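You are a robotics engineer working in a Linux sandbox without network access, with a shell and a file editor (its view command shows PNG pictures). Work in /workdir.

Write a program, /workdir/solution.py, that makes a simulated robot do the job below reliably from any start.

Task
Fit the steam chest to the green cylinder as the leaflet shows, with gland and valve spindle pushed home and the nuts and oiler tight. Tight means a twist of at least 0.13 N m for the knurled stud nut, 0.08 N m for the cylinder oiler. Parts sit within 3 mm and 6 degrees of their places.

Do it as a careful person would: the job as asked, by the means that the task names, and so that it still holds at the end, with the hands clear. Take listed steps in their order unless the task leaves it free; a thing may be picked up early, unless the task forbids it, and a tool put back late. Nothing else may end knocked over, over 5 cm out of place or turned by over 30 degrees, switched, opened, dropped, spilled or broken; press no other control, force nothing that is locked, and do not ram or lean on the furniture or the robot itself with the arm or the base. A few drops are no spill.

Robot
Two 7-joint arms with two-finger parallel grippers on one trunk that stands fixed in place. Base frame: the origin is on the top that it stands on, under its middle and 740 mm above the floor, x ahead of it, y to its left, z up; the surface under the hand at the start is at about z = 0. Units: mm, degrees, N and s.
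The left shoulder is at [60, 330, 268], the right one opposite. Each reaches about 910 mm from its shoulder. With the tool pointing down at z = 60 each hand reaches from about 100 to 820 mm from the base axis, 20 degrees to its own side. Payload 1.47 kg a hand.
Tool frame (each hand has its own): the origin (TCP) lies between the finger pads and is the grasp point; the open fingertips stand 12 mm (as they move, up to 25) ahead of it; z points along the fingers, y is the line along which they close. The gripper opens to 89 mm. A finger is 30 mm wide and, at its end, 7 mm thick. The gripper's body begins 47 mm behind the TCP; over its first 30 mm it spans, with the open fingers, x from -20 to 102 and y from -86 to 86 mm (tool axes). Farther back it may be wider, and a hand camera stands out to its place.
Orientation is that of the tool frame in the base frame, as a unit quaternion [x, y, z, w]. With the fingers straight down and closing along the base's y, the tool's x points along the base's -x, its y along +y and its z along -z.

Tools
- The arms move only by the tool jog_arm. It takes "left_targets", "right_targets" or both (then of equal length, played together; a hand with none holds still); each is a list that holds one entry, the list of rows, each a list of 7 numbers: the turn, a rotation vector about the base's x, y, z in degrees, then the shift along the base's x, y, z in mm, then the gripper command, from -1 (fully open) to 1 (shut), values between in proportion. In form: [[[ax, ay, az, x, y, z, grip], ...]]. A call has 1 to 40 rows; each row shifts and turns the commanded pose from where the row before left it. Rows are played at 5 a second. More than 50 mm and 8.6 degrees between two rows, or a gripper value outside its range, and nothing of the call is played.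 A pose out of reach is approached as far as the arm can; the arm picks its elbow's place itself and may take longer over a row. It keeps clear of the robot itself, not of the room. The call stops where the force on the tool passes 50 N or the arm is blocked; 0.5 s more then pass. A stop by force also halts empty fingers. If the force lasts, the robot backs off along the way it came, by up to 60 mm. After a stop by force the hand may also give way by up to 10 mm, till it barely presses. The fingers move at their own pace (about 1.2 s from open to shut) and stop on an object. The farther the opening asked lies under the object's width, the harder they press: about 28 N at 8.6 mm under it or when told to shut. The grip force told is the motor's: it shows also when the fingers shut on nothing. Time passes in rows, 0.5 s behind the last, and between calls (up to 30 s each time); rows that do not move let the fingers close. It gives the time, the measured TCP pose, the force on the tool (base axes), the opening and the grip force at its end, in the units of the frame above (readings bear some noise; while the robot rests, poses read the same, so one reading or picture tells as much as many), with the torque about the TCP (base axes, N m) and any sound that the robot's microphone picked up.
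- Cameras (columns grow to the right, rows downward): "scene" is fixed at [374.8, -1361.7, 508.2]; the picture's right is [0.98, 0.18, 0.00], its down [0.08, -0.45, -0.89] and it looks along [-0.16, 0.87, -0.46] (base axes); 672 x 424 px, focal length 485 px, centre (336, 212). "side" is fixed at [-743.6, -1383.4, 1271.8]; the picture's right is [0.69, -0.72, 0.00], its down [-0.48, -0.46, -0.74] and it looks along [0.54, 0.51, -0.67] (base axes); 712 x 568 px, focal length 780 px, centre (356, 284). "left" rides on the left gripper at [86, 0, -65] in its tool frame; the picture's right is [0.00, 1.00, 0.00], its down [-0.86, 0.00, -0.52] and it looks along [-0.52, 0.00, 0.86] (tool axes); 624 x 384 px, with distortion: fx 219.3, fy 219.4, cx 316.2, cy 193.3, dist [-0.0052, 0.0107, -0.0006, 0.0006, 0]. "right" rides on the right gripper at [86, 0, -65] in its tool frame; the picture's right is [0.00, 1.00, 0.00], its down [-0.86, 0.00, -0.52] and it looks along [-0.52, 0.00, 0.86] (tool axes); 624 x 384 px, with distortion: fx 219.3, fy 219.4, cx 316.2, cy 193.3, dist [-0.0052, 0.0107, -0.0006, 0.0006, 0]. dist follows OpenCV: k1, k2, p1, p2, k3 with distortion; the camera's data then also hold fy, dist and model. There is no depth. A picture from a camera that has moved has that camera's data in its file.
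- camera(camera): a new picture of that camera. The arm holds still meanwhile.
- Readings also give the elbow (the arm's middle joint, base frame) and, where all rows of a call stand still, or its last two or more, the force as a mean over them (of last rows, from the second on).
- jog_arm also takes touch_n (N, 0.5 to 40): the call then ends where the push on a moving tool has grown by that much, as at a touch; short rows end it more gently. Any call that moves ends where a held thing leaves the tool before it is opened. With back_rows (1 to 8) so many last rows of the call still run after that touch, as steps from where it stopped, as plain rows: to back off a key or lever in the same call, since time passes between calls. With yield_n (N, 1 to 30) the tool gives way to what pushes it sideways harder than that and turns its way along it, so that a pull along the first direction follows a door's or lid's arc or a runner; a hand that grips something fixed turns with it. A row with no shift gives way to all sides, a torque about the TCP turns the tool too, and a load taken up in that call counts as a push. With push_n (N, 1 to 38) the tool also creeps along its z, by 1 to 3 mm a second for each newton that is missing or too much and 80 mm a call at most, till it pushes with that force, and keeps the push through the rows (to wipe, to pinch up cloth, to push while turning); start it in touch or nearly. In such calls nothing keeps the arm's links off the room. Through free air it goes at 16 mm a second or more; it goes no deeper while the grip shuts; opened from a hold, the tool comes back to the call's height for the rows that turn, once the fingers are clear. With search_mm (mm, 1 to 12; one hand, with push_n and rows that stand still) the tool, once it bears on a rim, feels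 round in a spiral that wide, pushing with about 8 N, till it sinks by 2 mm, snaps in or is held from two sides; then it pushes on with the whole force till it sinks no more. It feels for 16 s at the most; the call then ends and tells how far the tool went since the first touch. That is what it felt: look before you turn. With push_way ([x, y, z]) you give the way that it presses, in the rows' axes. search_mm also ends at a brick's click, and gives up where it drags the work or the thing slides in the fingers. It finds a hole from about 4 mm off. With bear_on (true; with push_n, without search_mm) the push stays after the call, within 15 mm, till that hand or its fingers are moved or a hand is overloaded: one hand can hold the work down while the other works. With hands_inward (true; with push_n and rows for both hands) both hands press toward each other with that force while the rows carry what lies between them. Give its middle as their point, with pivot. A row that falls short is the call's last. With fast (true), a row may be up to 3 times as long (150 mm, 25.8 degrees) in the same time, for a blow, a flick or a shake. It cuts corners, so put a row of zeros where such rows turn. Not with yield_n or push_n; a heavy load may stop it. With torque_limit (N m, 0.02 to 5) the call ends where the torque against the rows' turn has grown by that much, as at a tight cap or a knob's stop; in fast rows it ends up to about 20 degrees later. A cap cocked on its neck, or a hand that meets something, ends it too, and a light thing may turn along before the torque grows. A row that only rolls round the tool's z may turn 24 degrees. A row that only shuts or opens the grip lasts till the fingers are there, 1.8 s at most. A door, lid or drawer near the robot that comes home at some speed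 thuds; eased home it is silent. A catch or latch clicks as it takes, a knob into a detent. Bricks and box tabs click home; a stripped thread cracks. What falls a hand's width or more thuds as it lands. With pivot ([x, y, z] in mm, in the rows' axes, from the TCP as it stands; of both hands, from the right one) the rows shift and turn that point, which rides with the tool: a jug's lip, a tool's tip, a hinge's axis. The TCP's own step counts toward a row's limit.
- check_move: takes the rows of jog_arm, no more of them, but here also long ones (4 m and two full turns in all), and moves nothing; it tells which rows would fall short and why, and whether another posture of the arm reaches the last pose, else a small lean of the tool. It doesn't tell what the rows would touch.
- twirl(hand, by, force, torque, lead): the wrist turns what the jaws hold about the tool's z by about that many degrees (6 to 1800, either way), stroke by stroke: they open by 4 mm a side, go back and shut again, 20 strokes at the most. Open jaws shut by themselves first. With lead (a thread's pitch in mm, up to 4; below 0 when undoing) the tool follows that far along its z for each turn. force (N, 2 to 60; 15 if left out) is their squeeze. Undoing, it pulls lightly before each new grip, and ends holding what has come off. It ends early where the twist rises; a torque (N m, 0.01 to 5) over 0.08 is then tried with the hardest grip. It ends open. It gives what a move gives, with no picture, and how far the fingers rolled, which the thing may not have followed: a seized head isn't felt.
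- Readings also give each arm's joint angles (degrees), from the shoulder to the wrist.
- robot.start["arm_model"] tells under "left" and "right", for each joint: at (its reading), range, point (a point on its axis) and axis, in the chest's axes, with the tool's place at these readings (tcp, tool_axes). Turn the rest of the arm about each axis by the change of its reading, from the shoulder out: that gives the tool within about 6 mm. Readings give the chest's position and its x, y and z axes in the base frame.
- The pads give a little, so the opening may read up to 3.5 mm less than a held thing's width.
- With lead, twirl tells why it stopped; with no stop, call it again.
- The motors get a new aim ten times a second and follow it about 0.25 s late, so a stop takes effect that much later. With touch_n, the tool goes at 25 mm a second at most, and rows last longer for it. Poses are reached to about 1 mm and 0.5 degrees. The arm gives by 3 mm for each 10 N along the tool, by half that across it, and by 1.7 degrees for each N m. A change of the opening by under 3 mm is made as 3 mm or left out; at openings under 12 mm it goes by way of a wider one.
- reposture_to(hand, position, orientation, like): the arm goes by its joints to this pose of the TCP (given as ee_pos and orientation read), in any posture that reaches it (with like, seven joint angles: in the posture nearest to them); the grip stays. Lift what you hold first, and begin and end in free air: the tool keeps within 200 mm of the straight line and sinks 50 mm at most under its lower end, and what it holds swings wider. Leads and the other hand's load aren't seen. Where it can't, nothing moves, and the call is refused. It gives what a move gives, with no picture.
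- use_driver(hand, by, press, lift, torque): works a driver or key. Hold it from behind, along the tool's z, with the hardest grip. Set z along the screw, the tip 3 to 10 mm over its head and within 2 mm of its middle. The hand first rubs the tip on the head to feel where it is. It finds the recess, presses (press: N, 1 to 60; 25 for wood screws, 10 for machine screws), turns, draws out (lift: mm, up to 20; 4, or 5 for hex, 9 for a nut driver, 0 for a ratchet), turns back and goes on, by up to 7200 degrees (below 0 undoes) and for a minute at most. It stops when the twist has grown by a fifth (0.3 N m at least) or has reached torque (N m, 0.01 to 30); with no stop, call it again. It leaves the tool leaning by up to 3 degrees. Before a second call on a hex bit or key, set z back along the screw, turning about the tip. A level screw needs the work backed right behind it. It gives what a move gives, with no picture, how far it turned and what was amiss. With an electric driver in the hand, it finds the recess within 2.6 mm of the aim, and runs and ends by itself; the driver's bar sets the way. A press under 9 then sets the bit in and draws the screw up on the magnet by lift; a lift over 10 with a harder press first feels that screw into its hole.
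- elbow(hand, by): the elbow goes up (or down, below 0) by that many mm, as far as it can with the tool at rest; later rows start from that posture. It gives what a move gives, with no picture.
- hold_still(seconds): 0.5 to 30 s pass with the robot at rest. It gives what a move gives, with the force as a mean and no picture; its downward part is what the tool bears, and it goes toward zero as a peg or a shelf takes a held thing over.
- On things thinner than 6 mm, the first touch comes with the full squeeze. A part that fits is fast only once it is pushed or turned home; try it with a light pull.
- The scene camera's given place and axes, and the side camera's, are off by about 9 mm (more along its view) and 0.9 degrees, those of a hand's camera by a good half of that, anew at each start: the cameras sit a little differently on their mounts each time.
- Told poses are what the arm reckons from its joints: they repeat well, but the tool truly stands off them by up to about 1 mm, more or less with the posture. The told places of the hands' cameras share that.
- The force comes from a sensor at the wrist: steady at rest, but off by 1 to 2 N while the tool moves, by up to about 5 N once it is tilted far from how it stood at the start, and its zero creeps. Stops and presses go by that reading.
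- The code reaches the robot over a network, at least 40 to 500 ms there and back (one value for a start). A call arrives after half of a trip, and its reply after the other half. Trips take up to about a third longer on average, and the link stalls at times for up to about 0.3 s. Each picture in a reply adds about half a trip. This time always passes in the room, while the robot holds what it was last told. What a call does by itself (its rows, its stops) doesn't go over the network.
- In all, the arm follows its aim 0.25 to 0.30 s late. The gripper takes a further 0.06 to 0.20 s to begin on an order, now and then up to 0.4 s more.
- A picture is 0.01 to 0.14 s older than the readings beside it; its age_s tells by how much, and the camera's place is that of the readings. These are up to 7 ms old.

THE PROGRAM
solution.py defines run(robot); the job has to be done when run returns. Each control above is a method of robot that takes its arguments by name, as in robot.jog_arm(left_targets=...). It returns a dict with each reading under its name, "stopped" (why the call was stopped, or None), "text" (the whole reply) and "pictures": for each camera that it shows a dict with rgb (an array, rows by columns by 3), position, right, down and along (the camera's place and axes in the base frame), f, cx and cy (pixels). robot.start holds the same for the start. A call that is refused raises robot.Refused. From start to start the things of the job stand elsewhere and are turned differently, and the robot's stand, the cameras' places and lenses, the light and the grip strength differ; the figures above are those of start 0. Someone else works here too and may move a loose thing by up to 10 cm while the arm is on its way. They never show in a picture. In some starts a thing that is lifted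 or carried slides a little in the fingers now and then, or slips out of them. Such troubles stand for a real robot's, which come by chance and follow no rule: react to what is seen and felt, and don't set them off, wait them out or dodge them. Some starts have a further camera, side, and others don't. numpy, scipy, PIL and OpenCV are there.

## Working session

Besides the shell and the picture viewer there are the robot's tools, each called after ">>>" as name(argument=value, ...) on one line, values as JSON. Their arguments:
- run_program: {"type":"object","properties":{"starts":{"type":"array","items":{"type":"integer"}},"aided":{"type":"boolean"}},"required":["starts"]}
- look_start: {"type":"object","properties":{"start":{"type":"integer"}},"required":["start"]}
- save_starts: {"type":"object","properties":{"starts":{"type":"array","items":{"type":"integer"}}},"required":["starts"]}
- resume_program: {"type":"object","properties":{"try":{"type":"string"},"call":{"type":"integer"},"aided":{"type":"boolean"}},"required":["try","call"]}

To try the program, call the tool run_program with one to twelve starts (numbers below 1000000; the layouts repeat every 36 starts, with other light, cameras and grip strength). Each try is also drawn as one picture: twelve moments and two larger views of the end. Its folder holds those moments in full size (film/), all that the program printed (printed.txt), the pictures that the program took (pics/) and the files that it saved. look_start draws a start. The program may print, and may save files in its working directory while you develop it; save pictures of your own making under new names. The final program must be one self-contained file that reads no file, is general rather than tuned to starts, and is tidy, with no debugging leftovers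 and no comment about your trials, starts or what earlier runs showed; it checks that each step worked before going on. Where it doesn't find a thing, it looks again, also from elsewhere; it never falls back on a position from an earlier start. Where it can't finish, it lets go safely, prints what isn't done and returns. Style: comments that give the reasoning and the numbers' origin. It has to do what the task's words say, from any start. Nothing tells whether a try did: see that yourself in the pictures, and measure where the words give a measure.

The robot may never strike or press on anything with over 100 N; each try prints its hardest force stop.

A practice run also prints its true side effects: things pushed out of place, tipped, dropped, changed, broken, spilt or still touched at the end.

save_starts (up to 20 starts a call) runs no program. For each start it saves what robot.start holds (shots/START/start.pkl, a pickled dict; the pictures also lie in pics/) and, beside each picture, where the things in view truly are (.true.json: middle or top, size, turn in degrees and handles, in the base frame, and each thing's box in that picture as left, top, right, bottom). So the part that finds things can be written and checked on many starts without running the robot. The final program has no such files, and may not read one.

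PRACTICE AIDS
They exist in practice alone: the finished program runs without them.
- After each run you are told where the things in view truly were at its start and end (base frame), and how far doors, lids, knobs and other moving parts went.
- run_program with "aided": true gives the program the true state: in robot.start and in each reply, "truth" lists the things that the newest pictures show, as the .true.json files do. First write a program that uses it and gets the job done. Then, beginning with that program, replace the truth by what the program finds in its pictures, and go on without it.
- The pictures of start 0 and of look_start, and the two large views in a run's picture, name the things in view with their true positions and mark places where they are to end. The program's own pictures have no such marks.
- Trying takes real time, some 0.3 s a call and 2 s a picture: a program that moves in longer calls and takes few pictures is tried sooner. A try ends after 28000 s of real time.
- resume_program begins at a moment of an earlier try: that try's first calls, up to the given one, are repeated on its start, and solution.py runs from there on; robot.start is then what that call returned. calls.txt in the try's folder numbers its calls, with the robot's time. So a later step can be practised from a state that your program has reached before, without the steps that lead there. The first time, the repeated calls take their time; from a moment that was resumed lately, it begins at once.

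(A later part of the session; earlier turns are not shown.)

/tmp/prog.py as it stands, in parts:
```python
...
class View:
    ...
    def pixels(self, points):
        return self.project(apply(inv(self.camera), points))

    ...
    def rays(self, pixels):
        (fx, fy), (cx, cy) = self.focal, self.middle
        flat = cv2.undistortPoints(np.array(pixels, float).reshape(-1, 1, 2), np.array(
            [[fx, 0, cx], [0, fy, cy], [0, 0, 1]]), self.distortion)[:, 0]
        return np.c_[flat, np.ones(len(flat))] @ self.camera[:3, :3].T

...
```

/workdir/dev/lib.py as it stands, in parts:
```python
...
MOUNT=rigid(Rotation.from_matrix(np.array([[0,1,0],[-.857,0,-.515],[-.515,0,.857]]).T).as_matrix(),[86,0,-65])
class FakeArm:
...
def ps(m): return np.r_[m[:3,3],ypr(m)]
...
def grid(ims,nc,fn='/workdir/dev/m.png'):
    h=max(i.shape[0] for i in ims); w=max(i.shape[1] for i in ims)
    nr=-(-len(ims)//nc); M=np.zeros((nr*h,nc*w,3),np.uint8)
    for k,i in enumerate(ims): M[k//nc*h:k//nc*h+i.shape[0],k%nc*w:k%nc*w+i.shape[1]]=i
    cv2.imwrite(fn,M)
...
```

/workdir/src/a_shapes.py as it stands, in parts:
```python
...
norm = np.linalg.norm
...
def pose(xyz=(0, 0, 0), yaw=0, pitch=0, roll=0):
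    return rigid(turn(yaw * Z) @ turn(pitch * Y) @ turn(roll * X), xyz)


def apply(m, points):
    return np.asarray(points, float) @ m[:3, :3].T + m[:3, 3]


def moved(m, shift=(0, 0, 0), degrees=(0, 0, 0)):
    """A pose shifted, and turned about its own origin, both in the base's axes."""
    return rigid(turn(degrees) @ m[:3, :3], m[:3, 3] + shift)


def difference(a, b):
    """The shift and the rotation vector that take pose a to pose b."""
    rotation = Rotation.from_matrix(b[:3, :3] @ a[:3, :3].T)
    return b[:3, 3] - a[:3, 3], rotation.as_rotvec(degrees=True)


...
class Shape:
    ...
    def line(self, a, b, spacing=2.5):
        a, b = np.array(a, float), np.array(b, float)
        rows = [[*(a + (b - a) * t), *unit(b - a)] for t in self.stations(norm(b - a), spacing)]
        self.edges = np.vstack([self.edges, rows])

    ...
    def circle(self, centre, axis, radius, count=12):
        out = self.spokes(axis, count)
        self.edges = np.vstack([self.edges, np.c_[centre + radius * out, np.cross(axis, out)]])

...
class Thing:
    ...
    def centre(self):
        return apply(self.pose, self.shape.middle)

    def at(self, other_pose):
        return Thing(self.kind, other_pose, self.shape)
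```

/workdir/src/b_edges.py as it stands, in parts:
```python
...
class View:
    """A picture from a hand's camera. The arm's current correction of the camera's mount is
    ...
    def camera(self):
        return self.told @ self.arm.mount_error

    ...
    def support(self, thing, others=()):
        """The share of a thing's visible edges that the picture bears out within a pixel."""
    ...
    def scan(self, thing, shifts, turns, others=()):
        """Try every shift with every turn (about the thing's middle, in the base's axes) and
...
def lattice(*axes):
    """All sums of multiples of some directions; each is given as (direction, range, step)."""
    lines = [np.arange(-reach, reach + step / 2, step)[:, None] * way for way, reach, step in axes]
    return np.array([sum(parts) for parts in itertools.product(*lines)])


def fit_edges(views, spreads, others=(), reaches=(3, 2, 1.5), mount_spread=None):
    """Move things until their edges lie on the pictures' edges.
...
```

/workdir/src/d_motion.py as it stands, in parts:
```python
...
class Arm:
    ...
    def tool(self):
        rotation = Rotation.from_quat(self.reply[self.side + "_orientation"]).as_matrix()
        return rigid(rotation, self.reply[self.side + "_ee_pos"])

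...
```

```bash
cd /workdir; cat >> src/b_edges.py <<'E'


def calibrate(views, anchor):
    """Correct the camera's mount from views of one thing that lies level on the bench, taken
    with the wrist turned different ways. Returns how well the views then agree with it."""
    arm, rows, seen = views[0].arm, [], []
    guess = anchor.pose
    for view in views:
        copy = anchor.at(guess)
        # The mount is off by up to 15 mm, and so was the camera that found the thing.
        view.scan(copy, lattice((X, 28, 2), (Y, 28, 2), (Z, 16, 4)), lattice((Z, 4, 4)))
        fit_edges([view], {copy: [3, 3, 3, 1, 1, 3]}, reaches=(4, 3, 2, 1.5))
        if view.support(copy) > 0.5:
            # It seems to lie off its true place by the mount's shift, turned with the camera.
            rows.append(np.c_[np.eye(3)[:, :2], -view.camera[:3, :3]])
            seen.append((view, copy))
    if len(seen) < 3:
        return 0.0
    seeming = np.concatenate([copy.centre - anchor.centre * Z for _, copy in seen])
    x = np.linalg.lstsq(np.vstack(rows), seeming, rcond=0.02)[0]
    arm.mount_error = arm.mount_error @ pose(x[2:])
    anchor.pose = moved(anchor.pose, (*(x[:2] - anchor.centre[:2]), 0),
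                        difference(anchor.pose, seen[0][1].pose)[1] * Z)
    views = [view for view, _ in seen]
    fit_edges(views, {anchor: [3, 3, 0, 0, 0, 2]}, reaches=(5, 4, 3, 2, 1.5, 1.5),
              mount_spread=[5, 5, 5, 1, 1, 1])
    return min(view.support(anchor) for view in views)
E
cat >> dev/lib.py <<'E'
def load(run,cal=True):
    A={'left':FakeArm('left'),'right':FakeArm('right')}; V=[]
    for f in sorted(glob.glob(f'/workdir/runs/{run}/v*.pkl')):
        d=pickle.load(open(f,'rb')); a=A[d['side']]; a.width=d.get('width',89); a.told_mount=d.get('told_mount',MOUNT)
        if 'mount_error' in d: a.mount_error=d['mount_error']
        p=dict(d['picture']); p['rgb']=cv2.imdecode(p['rgb'],1); v=View(p,a); v.d=d; v.n=int(f[-8:-4]); v.truth=[x for x in map(from_truth,d['truth'] or []) if x]; v.run=run; V.append(v)
    f=f'/workdir/runs/{run}/cal.pkl'
    if cal and os.path.exists(f):
        for h,m in pickle.load(open(f,'rb')).items(): A[h].mount_error=m
    return V,A
def world(V):
    o={}
    for v in V:
        for t in v.truth: o[(t.kind,tuple(t.centre.round()))]=t
    return list(o.values())
E
cat > dev/n3.py <<'E'
from lib import *
for run in sys.argv[1:]:
    V,A=load(run,False); T=world(V)
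    for h in A:
        vs=[v for v in V if v.arm.side==h and 110<v.tool[2,3]<170][:4]
        a=min(T,key=lambda t:norm(t.pose[:2,3]-np.mean([v.tool[:2,3] for v in vs],0))+50*(t.kind=='rack')); b=a.at(moved(a.pose,(8,-9,0),(0,0,2))); t0=time.time()
        s=calibrate(vs,b); print(run,h,a.kind,round(s,2),ps(b.pose)-ps(a.pose),ps(A[h].mount_error),round(time.time()-t0,1),vs[0].focal)
    pickle.dump({h:A[h].mount_error for h in A},open(f'/workdir/runs/{run}/cal.pkl','wb'))
V=[load(r)[0] for r in sys.argv[1:]]
grid([cv2.resize(v.rgb[:,:,::-1],None,fx=.75,fy=.75,interpolation=cv2.INTER_AREA) for vs in V[:4] for v in [v for v in vs if v.tool[2,3]>240][-4:]],4)
E
cd dev; python n3.py 035_start0 035_start2 035_start59 035_start98
```

```text
035_start0 left gasket 0.93 [ 0.05  0.63  0.   -0.45  0.    0.  ] [-2.6  -0.45 -4.4   0.44 -0.13 -0.31] 1.5 [219.3 219.4]
035_start0 right cylinder 0.77 [-0.33 -1.15  0.   -0.4   0.    0.  ] [-2.56  1.3  -3.58 -0.2   0.06  0.44] 1.6 [219.3 219.4]
035_start2 left cylinder 0.71 [-0.99 -1.5   0.   -0.19  0.    0.  ] [-1.35  0.36 -8.87  0.3   0.31  0.38] 1.5 [219.3 219.4]
035_start2 right cylinder 0.74 [ 0.57  1.14  0.   -0.24  0.    0.  ] [ 1.75  4.29 -7.94  0.93 -0.12  0.1 ] 1.7 [219.3 219.4]
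035_start59 left cylinder 0.71 [ 0.9  -0.02  0.    0.18  0.    0.  ] [ -0.24   5.06 -10.4   -0.51   0.35   0.37] 1.6 [219.3 219.4]
035_start59 right cylinder 0.74 [-1.23  0.97  0.   -0.18  0.    0.  ] [ -0.16   1.92 -13.9    0.15   0.13   0.14] 1.8 [219.3 219.4]
035_start98 left cylinder 0.7 [-0.73 -1.49  0.   -0.21  0.    0.  ] [ 0.32  0.06 -8.8   0.05  0.05 -0.38] 1.6 [219.3 219.4]
035_start98 right cylinder 0.67 [0.2  0.81 0.   0.09 0.   0.  ] [-0.86 -0.1   3.8   0.05  0.04 -0.39] 1.6 [219.3 219.4]
```

View /workdir/dev/m.png

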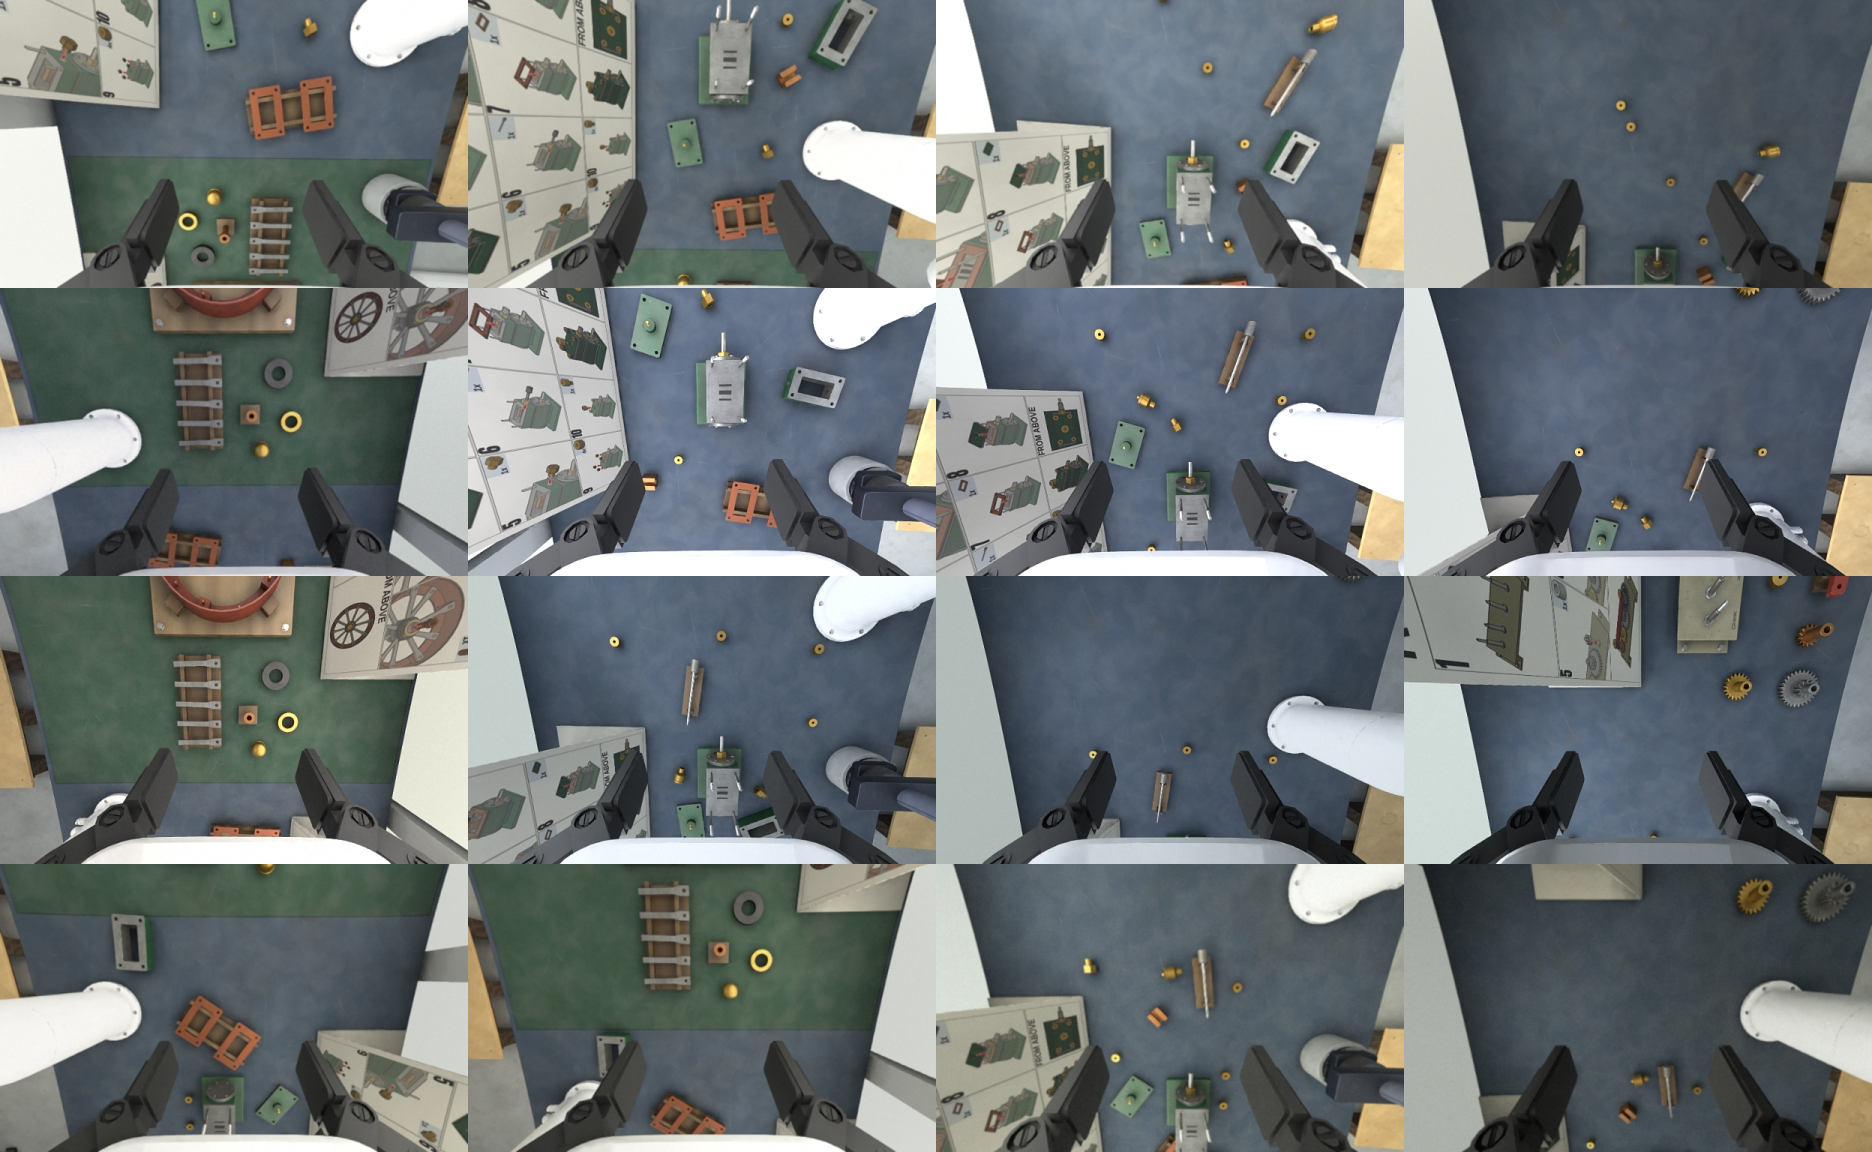

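```bash
cd /workdir; cat > dev/n4.py <<'E'
from lib import *
def chroma(v):
    L=np.log(cv2.GaussianBlur(v.rgb.astype(np.float32),(0,0),.7)+4); r,g,b=cv2.split(L)
    F=np.dstack([r-b,2*g-r-b,(r+g+b)/3]); S=F[:340:3,::3].reshape(-1,3)
    c=S[(S[:,0]<-.12)&(S[:,1]<.2)]
    m=np.median(c,0)
    for _ in range(3): m=np.median(S[norm((S-m)*[1,1,.2],axis=1)<.15],0)
    return F-m,m
names=['mat','green','steel','brass','copper','bronze','wood']; D={n:[] for n in names}; M=[]
for run in sys.argv[1:]:
    V,A=load(run)
    for v in V:
        F,m=chroma(v); M.append(m); lab=np.zeros(F.shape[:2],np.uint8)
        for t in sorted(v.truth,key=lambda t:t.centre[2])+[v.hand]:
            for c,C,_ in t.shape.solids:
                u=v.pixels(apply(t.pose,C)); cv2.fillConvexPoly(lab,cv2.convexHull((u*16).astype(np.int32)),names.index(c) if c else 99,8,4)
        ys,xs=np.mgrid[:384:4,:624:4]; ry=v.rays(np.c_[xs.ravel(),ys.ravel()]); e=v.camera[:3,3]; P=e+ry*(-e[2]/np.minimum(ry[:,2:],-1e-3))
        cy=[t for t in world(V) if t.kind=='cylinder'][0].pose[1,3]
        ok=cv2.resize(((P[:,0]>130)&(P[:,0]<430)&(P[:,1]<cy+380)&(P[:,1]>cy-500)).reshape(ys.shape).astype(np.uint8),(624,384),interpolation=0)
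        for i,n in enumerate(names):
            k=cv2.erode((lab==i).astype(np.uint8),np.ones((3,3) if i else (9,9)))
            if i==0: k&=ok
            x=F[k>0]
            if len(x): D[n].append(x[np.random.choice(len(x),min(len(x),150))])
print('mat abs',np.percentile(M,[0,10,50,90,100],axis=0).T)
cols=[(255,80,0),(0,200,0),(200,200,200),(0,255,255),(0,0,255),(255,0,255),(0,120,200)]
im=np.zeros((500,1500,3),np.uint8)
for n,c in zip(names,cols):
    x=np.vstack(D[n]); print(n,len(x),*np.percentile(x,[3,20,50,80,97],axis=0).T)
    x=x[np.random.choice(len(x),3000)]
    for p in x:
        cv2.circle(im,(int(100+p[0]*280),int(330-p[1]*250)),0,c,-1); cv2.circle(im,(int(850+p[0]*280),int(280-p[2]*170)),0,c,-1)
for o,oy,s in ((100,330,250),(850,280,170)):
    for k in np.arange(0,2.1,.5): cv2.line(im,(int(o+k*280),0),(int(o+k*280),500),(60,60,60))
    for k in np.arange(-1,1.6,.5): cv2.line(im,(o-100,int(oy-k*s)),(o+600,int(oy-k*s)),(60,60,60) if k else (120,120,120))
cv2.imwrite('m.png',im)
E
cd dev; python n4.py 035_start0 035_start2 035_start59 035_start98
```

```text
mat abs [[-0.31 -0.3  -0.23 -0.18 -0.18]
 [-0.05 -0.04  0.01  0.05  0.05]
 [ 4.25  4.51  4.73  4.85  4.95]]
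mat 11550 [-0.04 -0.02 -0.    0.02  0.06] [-0.02 -0.01  0.    0.01  0.02] [-0.26 -0.05  0.03  0.09  0.17]
green 9869 [-0.    0.11  0.19  0.21  0.29] [0.03 0.29 0.39 0.56 0.82] [-0.93 -0.56 -0.15  0.17  0.32]
steel 10408 [0.2  0.24 0.25 0.26 0.32] [-0.01  0.02  0.03  0.03  0.07] [-0.19  0.26  0.37  0.57  0.75]
brass 10622 [0.21 0.66 0.97 1.1  1.28] [0.02 0.24 0.39 0.46 0.59] [-0.81 -0.43  0.03  0.34  0.66]
copper 8400 [0.42 0.81 0.95 1.03 1.08] [-0.21 -0.19 -0.17 -0.13 -0.  ] [-0.45  0.02  0.13  0.32  0.51]
bronze 6648 [0.38 0.77 0.95 1.04 1.41] [-0.07 -0.    0.05  0.09  0.18] [-0.9  -0.64 -0.31  0.22  0.57]
wood 10108 [0.38 0.54 0.63 0.7  0.9 ] [-0.02  0.02  0.04  0.07  0.12] [-1.12 -0.56 -0.17  0.06  0.27]
```

View /workdir/dev/m.png

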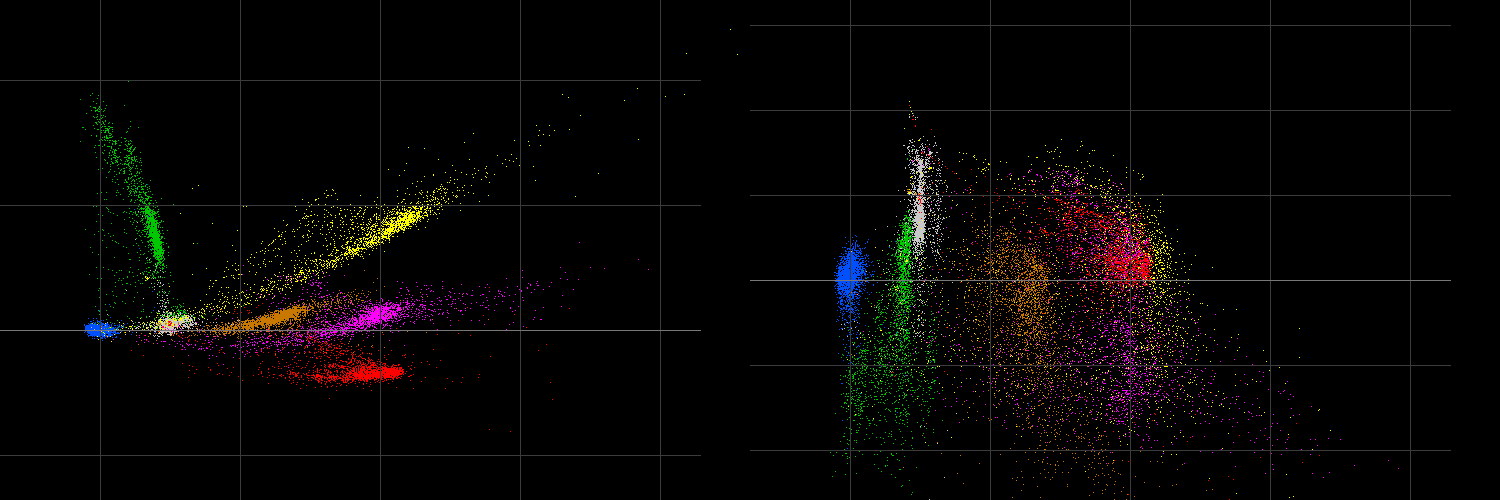

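```bash
cd /workdir && ls . src dev runs && cat src/a_shapes.py
```

```text
.:
dev
pics
runs
shots
solution.py
src
start0

dev:
aid.py
base0.py
base1.py
handpic.py
lay.py
lib.py
m.png
m1.py
m2.py
m3.py
m4.py
m5.py
m6.py
m7.py
meas.py
mont.py
mp.py
n1.py
n2.py
n3.py
n4.py
pk2png.py
shim.py
t10.py
t11.py
t12.py
t13.py
t14.py
t15.py
t16.py
t17.py
t18.py
t19.py
t20.py
t21.py
t22.py
t24.py
t25.py
t26.py
t27.py
t28.py
t29.py
t30.py
t31.py
t32.py
t33.py
t34.py
t9.py

runs:
002_start1
004_start5
005_start5
006_start5
007_start5
008_start5
009_start5
010_start5
011_start5
012_start5
013_start5
014_start5
015_start5
016_start5
017_start5
018_start5
019_start5
020_start5
021_start5
022_start5
023_start5
024_start5
025_start5
026_start5
027_start5
028_start5
029_start5
030_start5
031_start5
032_start5
033_start5
035_start0
035_start2
035_start59
035_start98

src:
a_shapes.py
b_edges.py
d_motion.py
"""Fit the steam chest to the green cylinder, as the leaflet shows.

Leaflet order: gasket, slide valve, chest (bore on the piston rod's side), gland, valve
spindle, second gasket, cover, four nuts, oiler.

Everything is found with the two hand cameras. Colour proposes where a part lies; its edges,
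matched to a model of the part, give its pose. Units are mm, degrees, N and N m.
"""
import functools
import itertools

import cv2
import numpy as np
from scipy.ndimage import map_coordinates
from scipy.spatial import ConvexHull
from scipy.spatial.transform import Rotation

# ------------------------------------------------------------------------------------------
# Poses, as 4 x 4 matrices
# ------------------------------------------------------------------------------------------
X, Y, Z = np.eye(3)
inv = np.linalg.inv
norm = np.linalg.norm


def rigid(rotation, xyz):
    m = np.eye(4)
    m[:3, :3], m[:3, 3] = rotation, xyz
    return m


def turn(degrees):
    """The rotation matrix of a rotation vector."""
    return cv2.Rodrigues(np.radians(np.asarray(degrees, float)))[0]


def pose(xyz=(0, 0, 0), yaw=0, pitch=0, roll=0):
    return rigid(turn(yaw * Z) @ turn(pitch * Y) @ turn(roll * X), xyz)


def apply(m, points):
    return np.asarray(points, float) @ m[:3, :3].T + m[:3, 3]


def moved(m, shift=(0, 0, 0), degrees=(0, 0, 0)):
    """A pose shifted, and turned about its own origin, both in the base's axes."""
    return rigid(turn(degrees) @ m[:3, :3], m[:3, 3] + shift)


def difference(a, b):
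    """The shift and the rotation vector that take pose a to pose b."""
    rotation = Rotation.from_matrix(b[:3, :3] @ a[:3, :3].T)
    return b[:3, 3] - a[:3, 3], rotation.as_rotvec(degrees=True)


def angle_between(a, b):
    return np.degrees(np.arccos(np.clip(a @ b / (norm(a) * norm(b)), -1, 1)))


def heading(vector):
    return np.degrees(np.arctan2(vector[1], vector[0]))


def wrap(degrees):
    return (degrees + 180) % 360 - 180


def unit(vectors):
    return vectors / np.maximum(norm(vectors, axis=-1, keepdims=True), 1e-9)


# ------------------------------------------------------------------------------------------
# Shapes
# ------------------------------------------------------------------------------------------
class Shape:
    """A thing's geometry: convex solids (what it fills, hides and looks like, listed from
    the bottom up), sharp edges, and turned surfaces, whose outline depends on the viewer."""

    def __init__(self):
        self.solids = []                # (colour, corners, bounding planes)
        self.edges = np.zeros((0, 6))   # a point on an edge, and the edge's direction there
        self.turned = np.zeros((0, 8))  # a point on an axis, the axis, the radius, its slope

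    def solid(self, colour, corners):
        corners = np.array(corners, float)
        planes = np.unique(ConvexHull(corners).equations.round(5), axis=0)
        self.solids.append((colour, corners, planes))

    def box(self, colour, xs, ys, zs):
        self.solid(colour, list(itertools.product(xs, ys, zs)))

    def frame(self, colour, outer, inner, zs):
        """A plate with a window; outer and inner are half lengths and half widths."""
        for s in (-1, 1):
            self.box(colour, (-outer[0], outer[0]), (s * inner[1], s * outer[1]), zs)
            self.box(colour, (s * inner[0], s * outer[0]), (-inner[1], inner[1]), zs)

    @staticmethod
    def spokes(axis, count):
        a = 2 * np.pi * np.arange(count)[:, None] / count
        return np.cos(a) * Y + np.sin(a) * np.cross(axis, Y)

    def lathe(self, colour, origin, axis, profile, sides=12, outlined=True):
        """A turned solid about x or z; the profile lists (place along the axis, radius)."""
        for (s0, r0), (s1, r1) in zip(profile, profile[1:]):
            self.solid(colour, np.vstack([origin + s * axis + r * self.spokes(axis, sides)
                                          for s, r in ((s0, r0), (s1, r1))]))
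            if outlined:
                rows = [[*(origin + (s0 + (s1 - s0) * t) * axis), *axis, r0 + (r1 - r0) * t,
                         (r1 - r0) / (s1 - s0)] for t in self.stations(s1 - s0, 2.5)]
                self.turned = np.vstack([self.turned, rows])

    @staticmethod
    def stations(length, spacing):
        count = max(1, int(abs(length) / spacing))
        return (np.arange(count) + 0.5) / count

    def line(self, a, b, spacing=2.5):
        a, b = np.array(a, float), np.array(b, float)
        rows = [[*(a + (b - a) * t), *unit(b - a)] for t in self.stations(norm(b - a), spacing)]
        self.edges = np.vstack([self.edges, rows])

    def rectangle(self, centre, a, b, corner=1.0, spacing=4):
        """A level outline of half sizes a and b, less its rounded corners."""
        x, y, z = centre
        for s in (-1, 1):
            self.line((x - a + corner, y + s * b, z), (x + a - corner, y + s * b, z), spacing)
            self.line((x + s * a, y - b + corner, z), (x + s * a, y + b - corner, z), spacing)

    def circle(self, centre, axis, radius, count=12):
        out = self.spokes(axis, count)
        self.edges = np.vstack([self.edges, np.c_[centre + radius * out, np.cross(axis, out)]])

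    def corners(self):
        return np.vstack([corners for _, corners, _ in self.solids])

    def middle(self):
        return (self.corners.min(0) + self.corners.max(0)) / 2

    def radius(self):
        return norm(self.corners - self.middle, axis=1).max()

    def skin(self):
        """Points along the solids' edges and diagonals, 4 mm apart (more on long ones)."""
        points = [self.corners]
        for _, corners, _ in self.solids:
            pairs = {pair for face in ConvexHull(corners).simplices
                     for pair in itertools.combinations(sorted(face), 2)}
            for a, b in (corners[list(pair)] for pair in pairs):
                t = self.stations(norm(b - a), max(4, norm(b - a) / 12))
                points.append(a + (b - a) * t[:, None])
        return np.unique(np.vstack(points).round(1), axis=0)

    def outline(self, eye):
        """Points and directions of all edges, hidden or not, for a viewer at eye."""
        centre, axis = self.turned[:, :3], self.turned[:, 3:6]
        radius, slope = self.turned[:, 6:7], self.turned[:, 7:]
        along = ((eye - centre) * axis).sum(1, keepdims=True)
        across = eye - centre - along * axis
        # The line of sight grazes a cone where the cosine from the viewer's side is this.
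        cosine = (radius + slope * along) / np.maximum(norm(across, axis=1, keepdims=True), 1e-6)
        grazed = np.abs(cosine[:, 0]) < 0.95
        sine = np.sqrt(np.maximum(1 - cosine ** 2, 0))
        rows = [self.edges]
        for s in (-1, 1):
            out = cosine * unit(across) + s * sine * np.cross(axis, unit(across))
            rows.append(np.c_[centre + radius * out, unit(axis + slope * out)][grazed])
        rows = np.vstack(rows)
        return rows[:, :3], rows[:, 3:]

    def hides(self, eye, points, grow):
        """Which points lie behind the shape, seen from eye, with the shape grown by grow."""
        hidden = np.zeros(len(points), bool)
        for _, _, planes in self.solids:
            outside = planes[:, :3] @ eye + planes[:, 3] - grow
            rate = (points - eye) @ planes[:, :3].T
            rate[np.abs(rate) < 1e-9] = 1e-9
            crossing = -outside / rate
            enters = np.where(rate < 0, crossing, 0).max(1)
            leaves = np.where(rate > 0, crossing, 1).min(1)
            hidden |= np.maximum(enters, 0) < np.minimum(leaves, 1)
        return hidden


# The sizes below were measured in close pictures of the parts. Each part's x is the way that
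# the piston rod points once it is fitted, and its z is then up.
STUDS = [np.array([x, y, 0.0]) for x, y in ((40, 21.5), (-40, -21.5), (40, -21.5), (-40, 21.5))]
STUD_TOP = 130
PLATE = (48, 29)        # half length and half width of the gaskets, the chest and the cover
ORIGIN = np.zeros(3)


def cylinder_shape():
    s = Shape()
    s.box("green", (-60, 60), (-50, 50), (0, 8))
    s.lathe("green", 45 * Z, X, [(-52, 32), (52, 32)], outlined=False)
    for end in (-1, 1):
        s.lathe(None, 45 * Z, X, [(52 * end, 30), (57 * end, 30)], outlined=False)
    s.lathe("brass", 45 * Z, X, [(57, 8), (69, 8)], outlined=False)
    s.lathe("steel", 45 * Z, X, [(69, 4), (100, 4)])
    s.box("green", (-49, 49), (-30, 30), (45, 77))
    s.box("steel", (-49, 49), (-30, 30), (77, 78))
    s.rectangle((0, 0, 78), 49, 30, corner=4)
    for x, half in ((-11, 1.55), (0, 3.2), (11, 1.55)):      # the steam ports
        s.rectangle((x, 0, 78), half, 10, spacing=3)
    for stud in STUDS:
        s.lathe(None, stud, Z, [(78, 2.5), (STUD_TOP - 2, 2.5)], sides=8)
    return s


def plate_edges(s, z):
    s.rectangle((0, 0, z), *PLATE, corner=5)
    for stud in STUDS:
        s.circle(stud + z * Z, Z, 3.1, 8)


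def gasket_shape():
    s = Shape()
    s.frame("copper", PLATE, (30.5, 15), (0, 2))
    plate_edges(s, 2)
    s.rectangle((0, 0, 2), 30.5, 15)
    return s


def valve_shape():
    s = Shape()
    s.box("bronze", (-15, 15), (-14, 14), (0, 11))
    for side in (-1, 1):
        s.box("bronze", (-15, 15), (4 * side, 14 * side), (11, 22))
        s.line((-13, 14 * side, 22), (13, 14 * side, 22))
        s.line((-11, 4 * side, 22), (11, 4 * side, 22))
        s.line((15 * side, -13, 0), (15 * side, 13, 0))
        s.line((-13, 14 * side, 0), (13, 14 * side, 0))
        for end in (-15, 15):
            s.line((end, 7 * side, 22), (end, 13 * side, 22), 2)
            s.line((end, 14 * side, 2), (end, 14 * side, 20), 4)
    return s


def chest_shape():
    s = Shape()
    s.frame("green", PLATE, (32, 15), (0, 25))
    s.frame("steel", PLATE, (32, 15), (25, 26))
    plate_edges(s, 26)
    s.rectangle((0, 0, 26), 32, 15)
    return s


def gland_shape():
    """The origin is on the axis, at the shoulder between the spigot and the hexagon."""
    s = Shape()
    s.lathe("brass", ORIGIN, X, [(-12, 6), (0, 6)])
    s.lathe("brass", ORIGIN, X, [(0, 11.5), (14, 11.5)], sides=6, outlined=False)
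    corners = 11.5 * s.spokes(X, 6)
    for a, b in zip(corners, np.roll(corners, 1, 0)):
        s.line(a + X, a + 13 * X)
        s.line(a, b)
        s.line(a + 14 * X, b + 14 * X)
    s.circle(-12 * X, X, 6)
    return s


def spindle_shape():
    """The origin is on the axis, where the rod meets the head."""
    s = Shape()
    s.lathe("steel", ORIGIN, X, [(-104, 0.8), (-98, 3), (0, 3)], sides=8)
    s.lathe("steel", ORIGIN, X, [(0, 7.5), (24, 7.5)])
    for x in (0, 24):
        s.circle(x * X, X, 7.5, 24)
    return s


def cover_shape():
    s = Shape()
    s.box("green", (-PLATE[0], PLATE[0]), (-PLATE[1], PLATE[1]), (0, 8))
    s.lathe("green", ORIGIN, Z, [(8, 10), (16, 10)], outlined=False)
    s.lathe("brass", ORIGIN, Z, [(16, 3), (25, 3)], sides=8)
    plate_edges(s, 8)
    return s


def nut_shape():
    s = Shape()
    s.lathe("brass", ORIGIN, Z, [(0, 8.8), (12, 8.8)], sides=16)
    for z in (0, 12):
        s.circle(z * Z, Z, 8.8, 24)
        s.circle(z * Z, Z, 2.6, 12)
    return s


def oiler_shape():
    """The origin is at the end of the stem, which screws on to the cover's nipple."""
    s = Shape()
    s.lathe("brass", ORIGIN, Z, [(0, 6.5), (9, 6.5), (14, 12), (28, 12)])
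    s.lathe("brass", ORIGIN, Z, [(28, 13), (31, 13), (34, 4)])
    s.lathe("brass", ORIGIN, Z, [(34, 3), (38, 3)], sides=8)
    for z, radius, count in ((0, 6.5, 16), (14, 12, 24), (31, 13, 24), (38, 3, 8)):
        s.circle(z * Z, Z, radius, count)
    return s


def rack_shape():
    s = Shape()
    s.box("wood", (-37.5, 37.5), (-85, 85), (0, 6))
    for side in (-1, 1):
        s.box("wood", (22 * side, 30 * side), (-85, 85), (6, 20))
    s.rectangle((0, 0, 6), 37.5, 85, spacing=8)
    return s


def rest_shape():
    s = Shape()
    s.box("wood", (-50, 50), (-17.5, 17.5), (0, 6))
    for x in (-35.5, 35.5):
        s.box("wood", (x - 3, x + 3), (-9, 9), (6, 27))
    s.rectangle((0, 0, 6), 50, 17.5)
    return s


SHAPES = {"cylinder": cylinder_shape(), "gasket": gasket_shape(), "valve": valve_shape(),
          "chest": chest_shape(), "gland": gland_shape(), "spindle": spindle_shape(),
          "cover": cover_shape(), "nut": nut_shape(), "oiler": oiler_shape(),
          "rack": rack_shape(), "rest": rest_shape()}

FULL_OPENING = 89


def tip_reach(opening):
    """How far the fingertips stand ahead of the TCP: they swing on 55 mm links, and are
    12 mm ahead when fully open and 25 mm at the most."""
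    return np.sqrt(55 ** 2 - (opening / 2 - 9) ** 2) - 30


@functools.lru_cache(maxsize=None)
def hand_shape(opening, whole=True):
    """The hand in its tool frame; unless whole, only what its own camera can see of it."""
    s = Shape()
    half, tip = opening / 2, tip_reach(opening)
    knuckle = (half + 55 - 0.14 * opening, -35 - 0.37 * opening)
    link = [(half, tip - 42), (half + 17, tip - 42), knuckle, (50, -95), (half / 2, -50)]
    for side in (-1, 1):
        s.box(None, (-15, 15), (side * half, side * (half + 7)), (tip - 42, tip))
        s.box(None, (-12, 12), (side * (half + 7), side * (half + 14)), (tip - 42, tip - 8))
        s.solid(None, [(x, side * y, z) for x in (-15, 15) for y, z in link])
    s.solid(None, [(side * x, y, z) for side in (-1, 1) for y in (-52, 52)
                   for x, z in ((21, -47), (30, -77), (40, -170))])
    if whole:
        s.box(None, (74, 108), (-24, 24), (-100, -60))      # the camera
        s.box(None, (-63, -35), (-20, 20), (-122, -82))     # a box opposite it
        s.lathe(None, ORIGIN, Z, [(-290, 55), (-170, 46)], sides=8, outlined=False)
    return s


class Thing:
    def __init__(self, kind, at, shape=None):
        self.kind, self.pose = kind, at
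        self.shape = shape or SHAPES[kind]
        self.seat = None        # once it is fitted: its place in the cylinder's frame

    @property
    def centre(self):
        return apply(self.pose, self.shape.middle)

    def at(self, other_pose):
        return Thing(self.kind, other_pose, self.shape)
```

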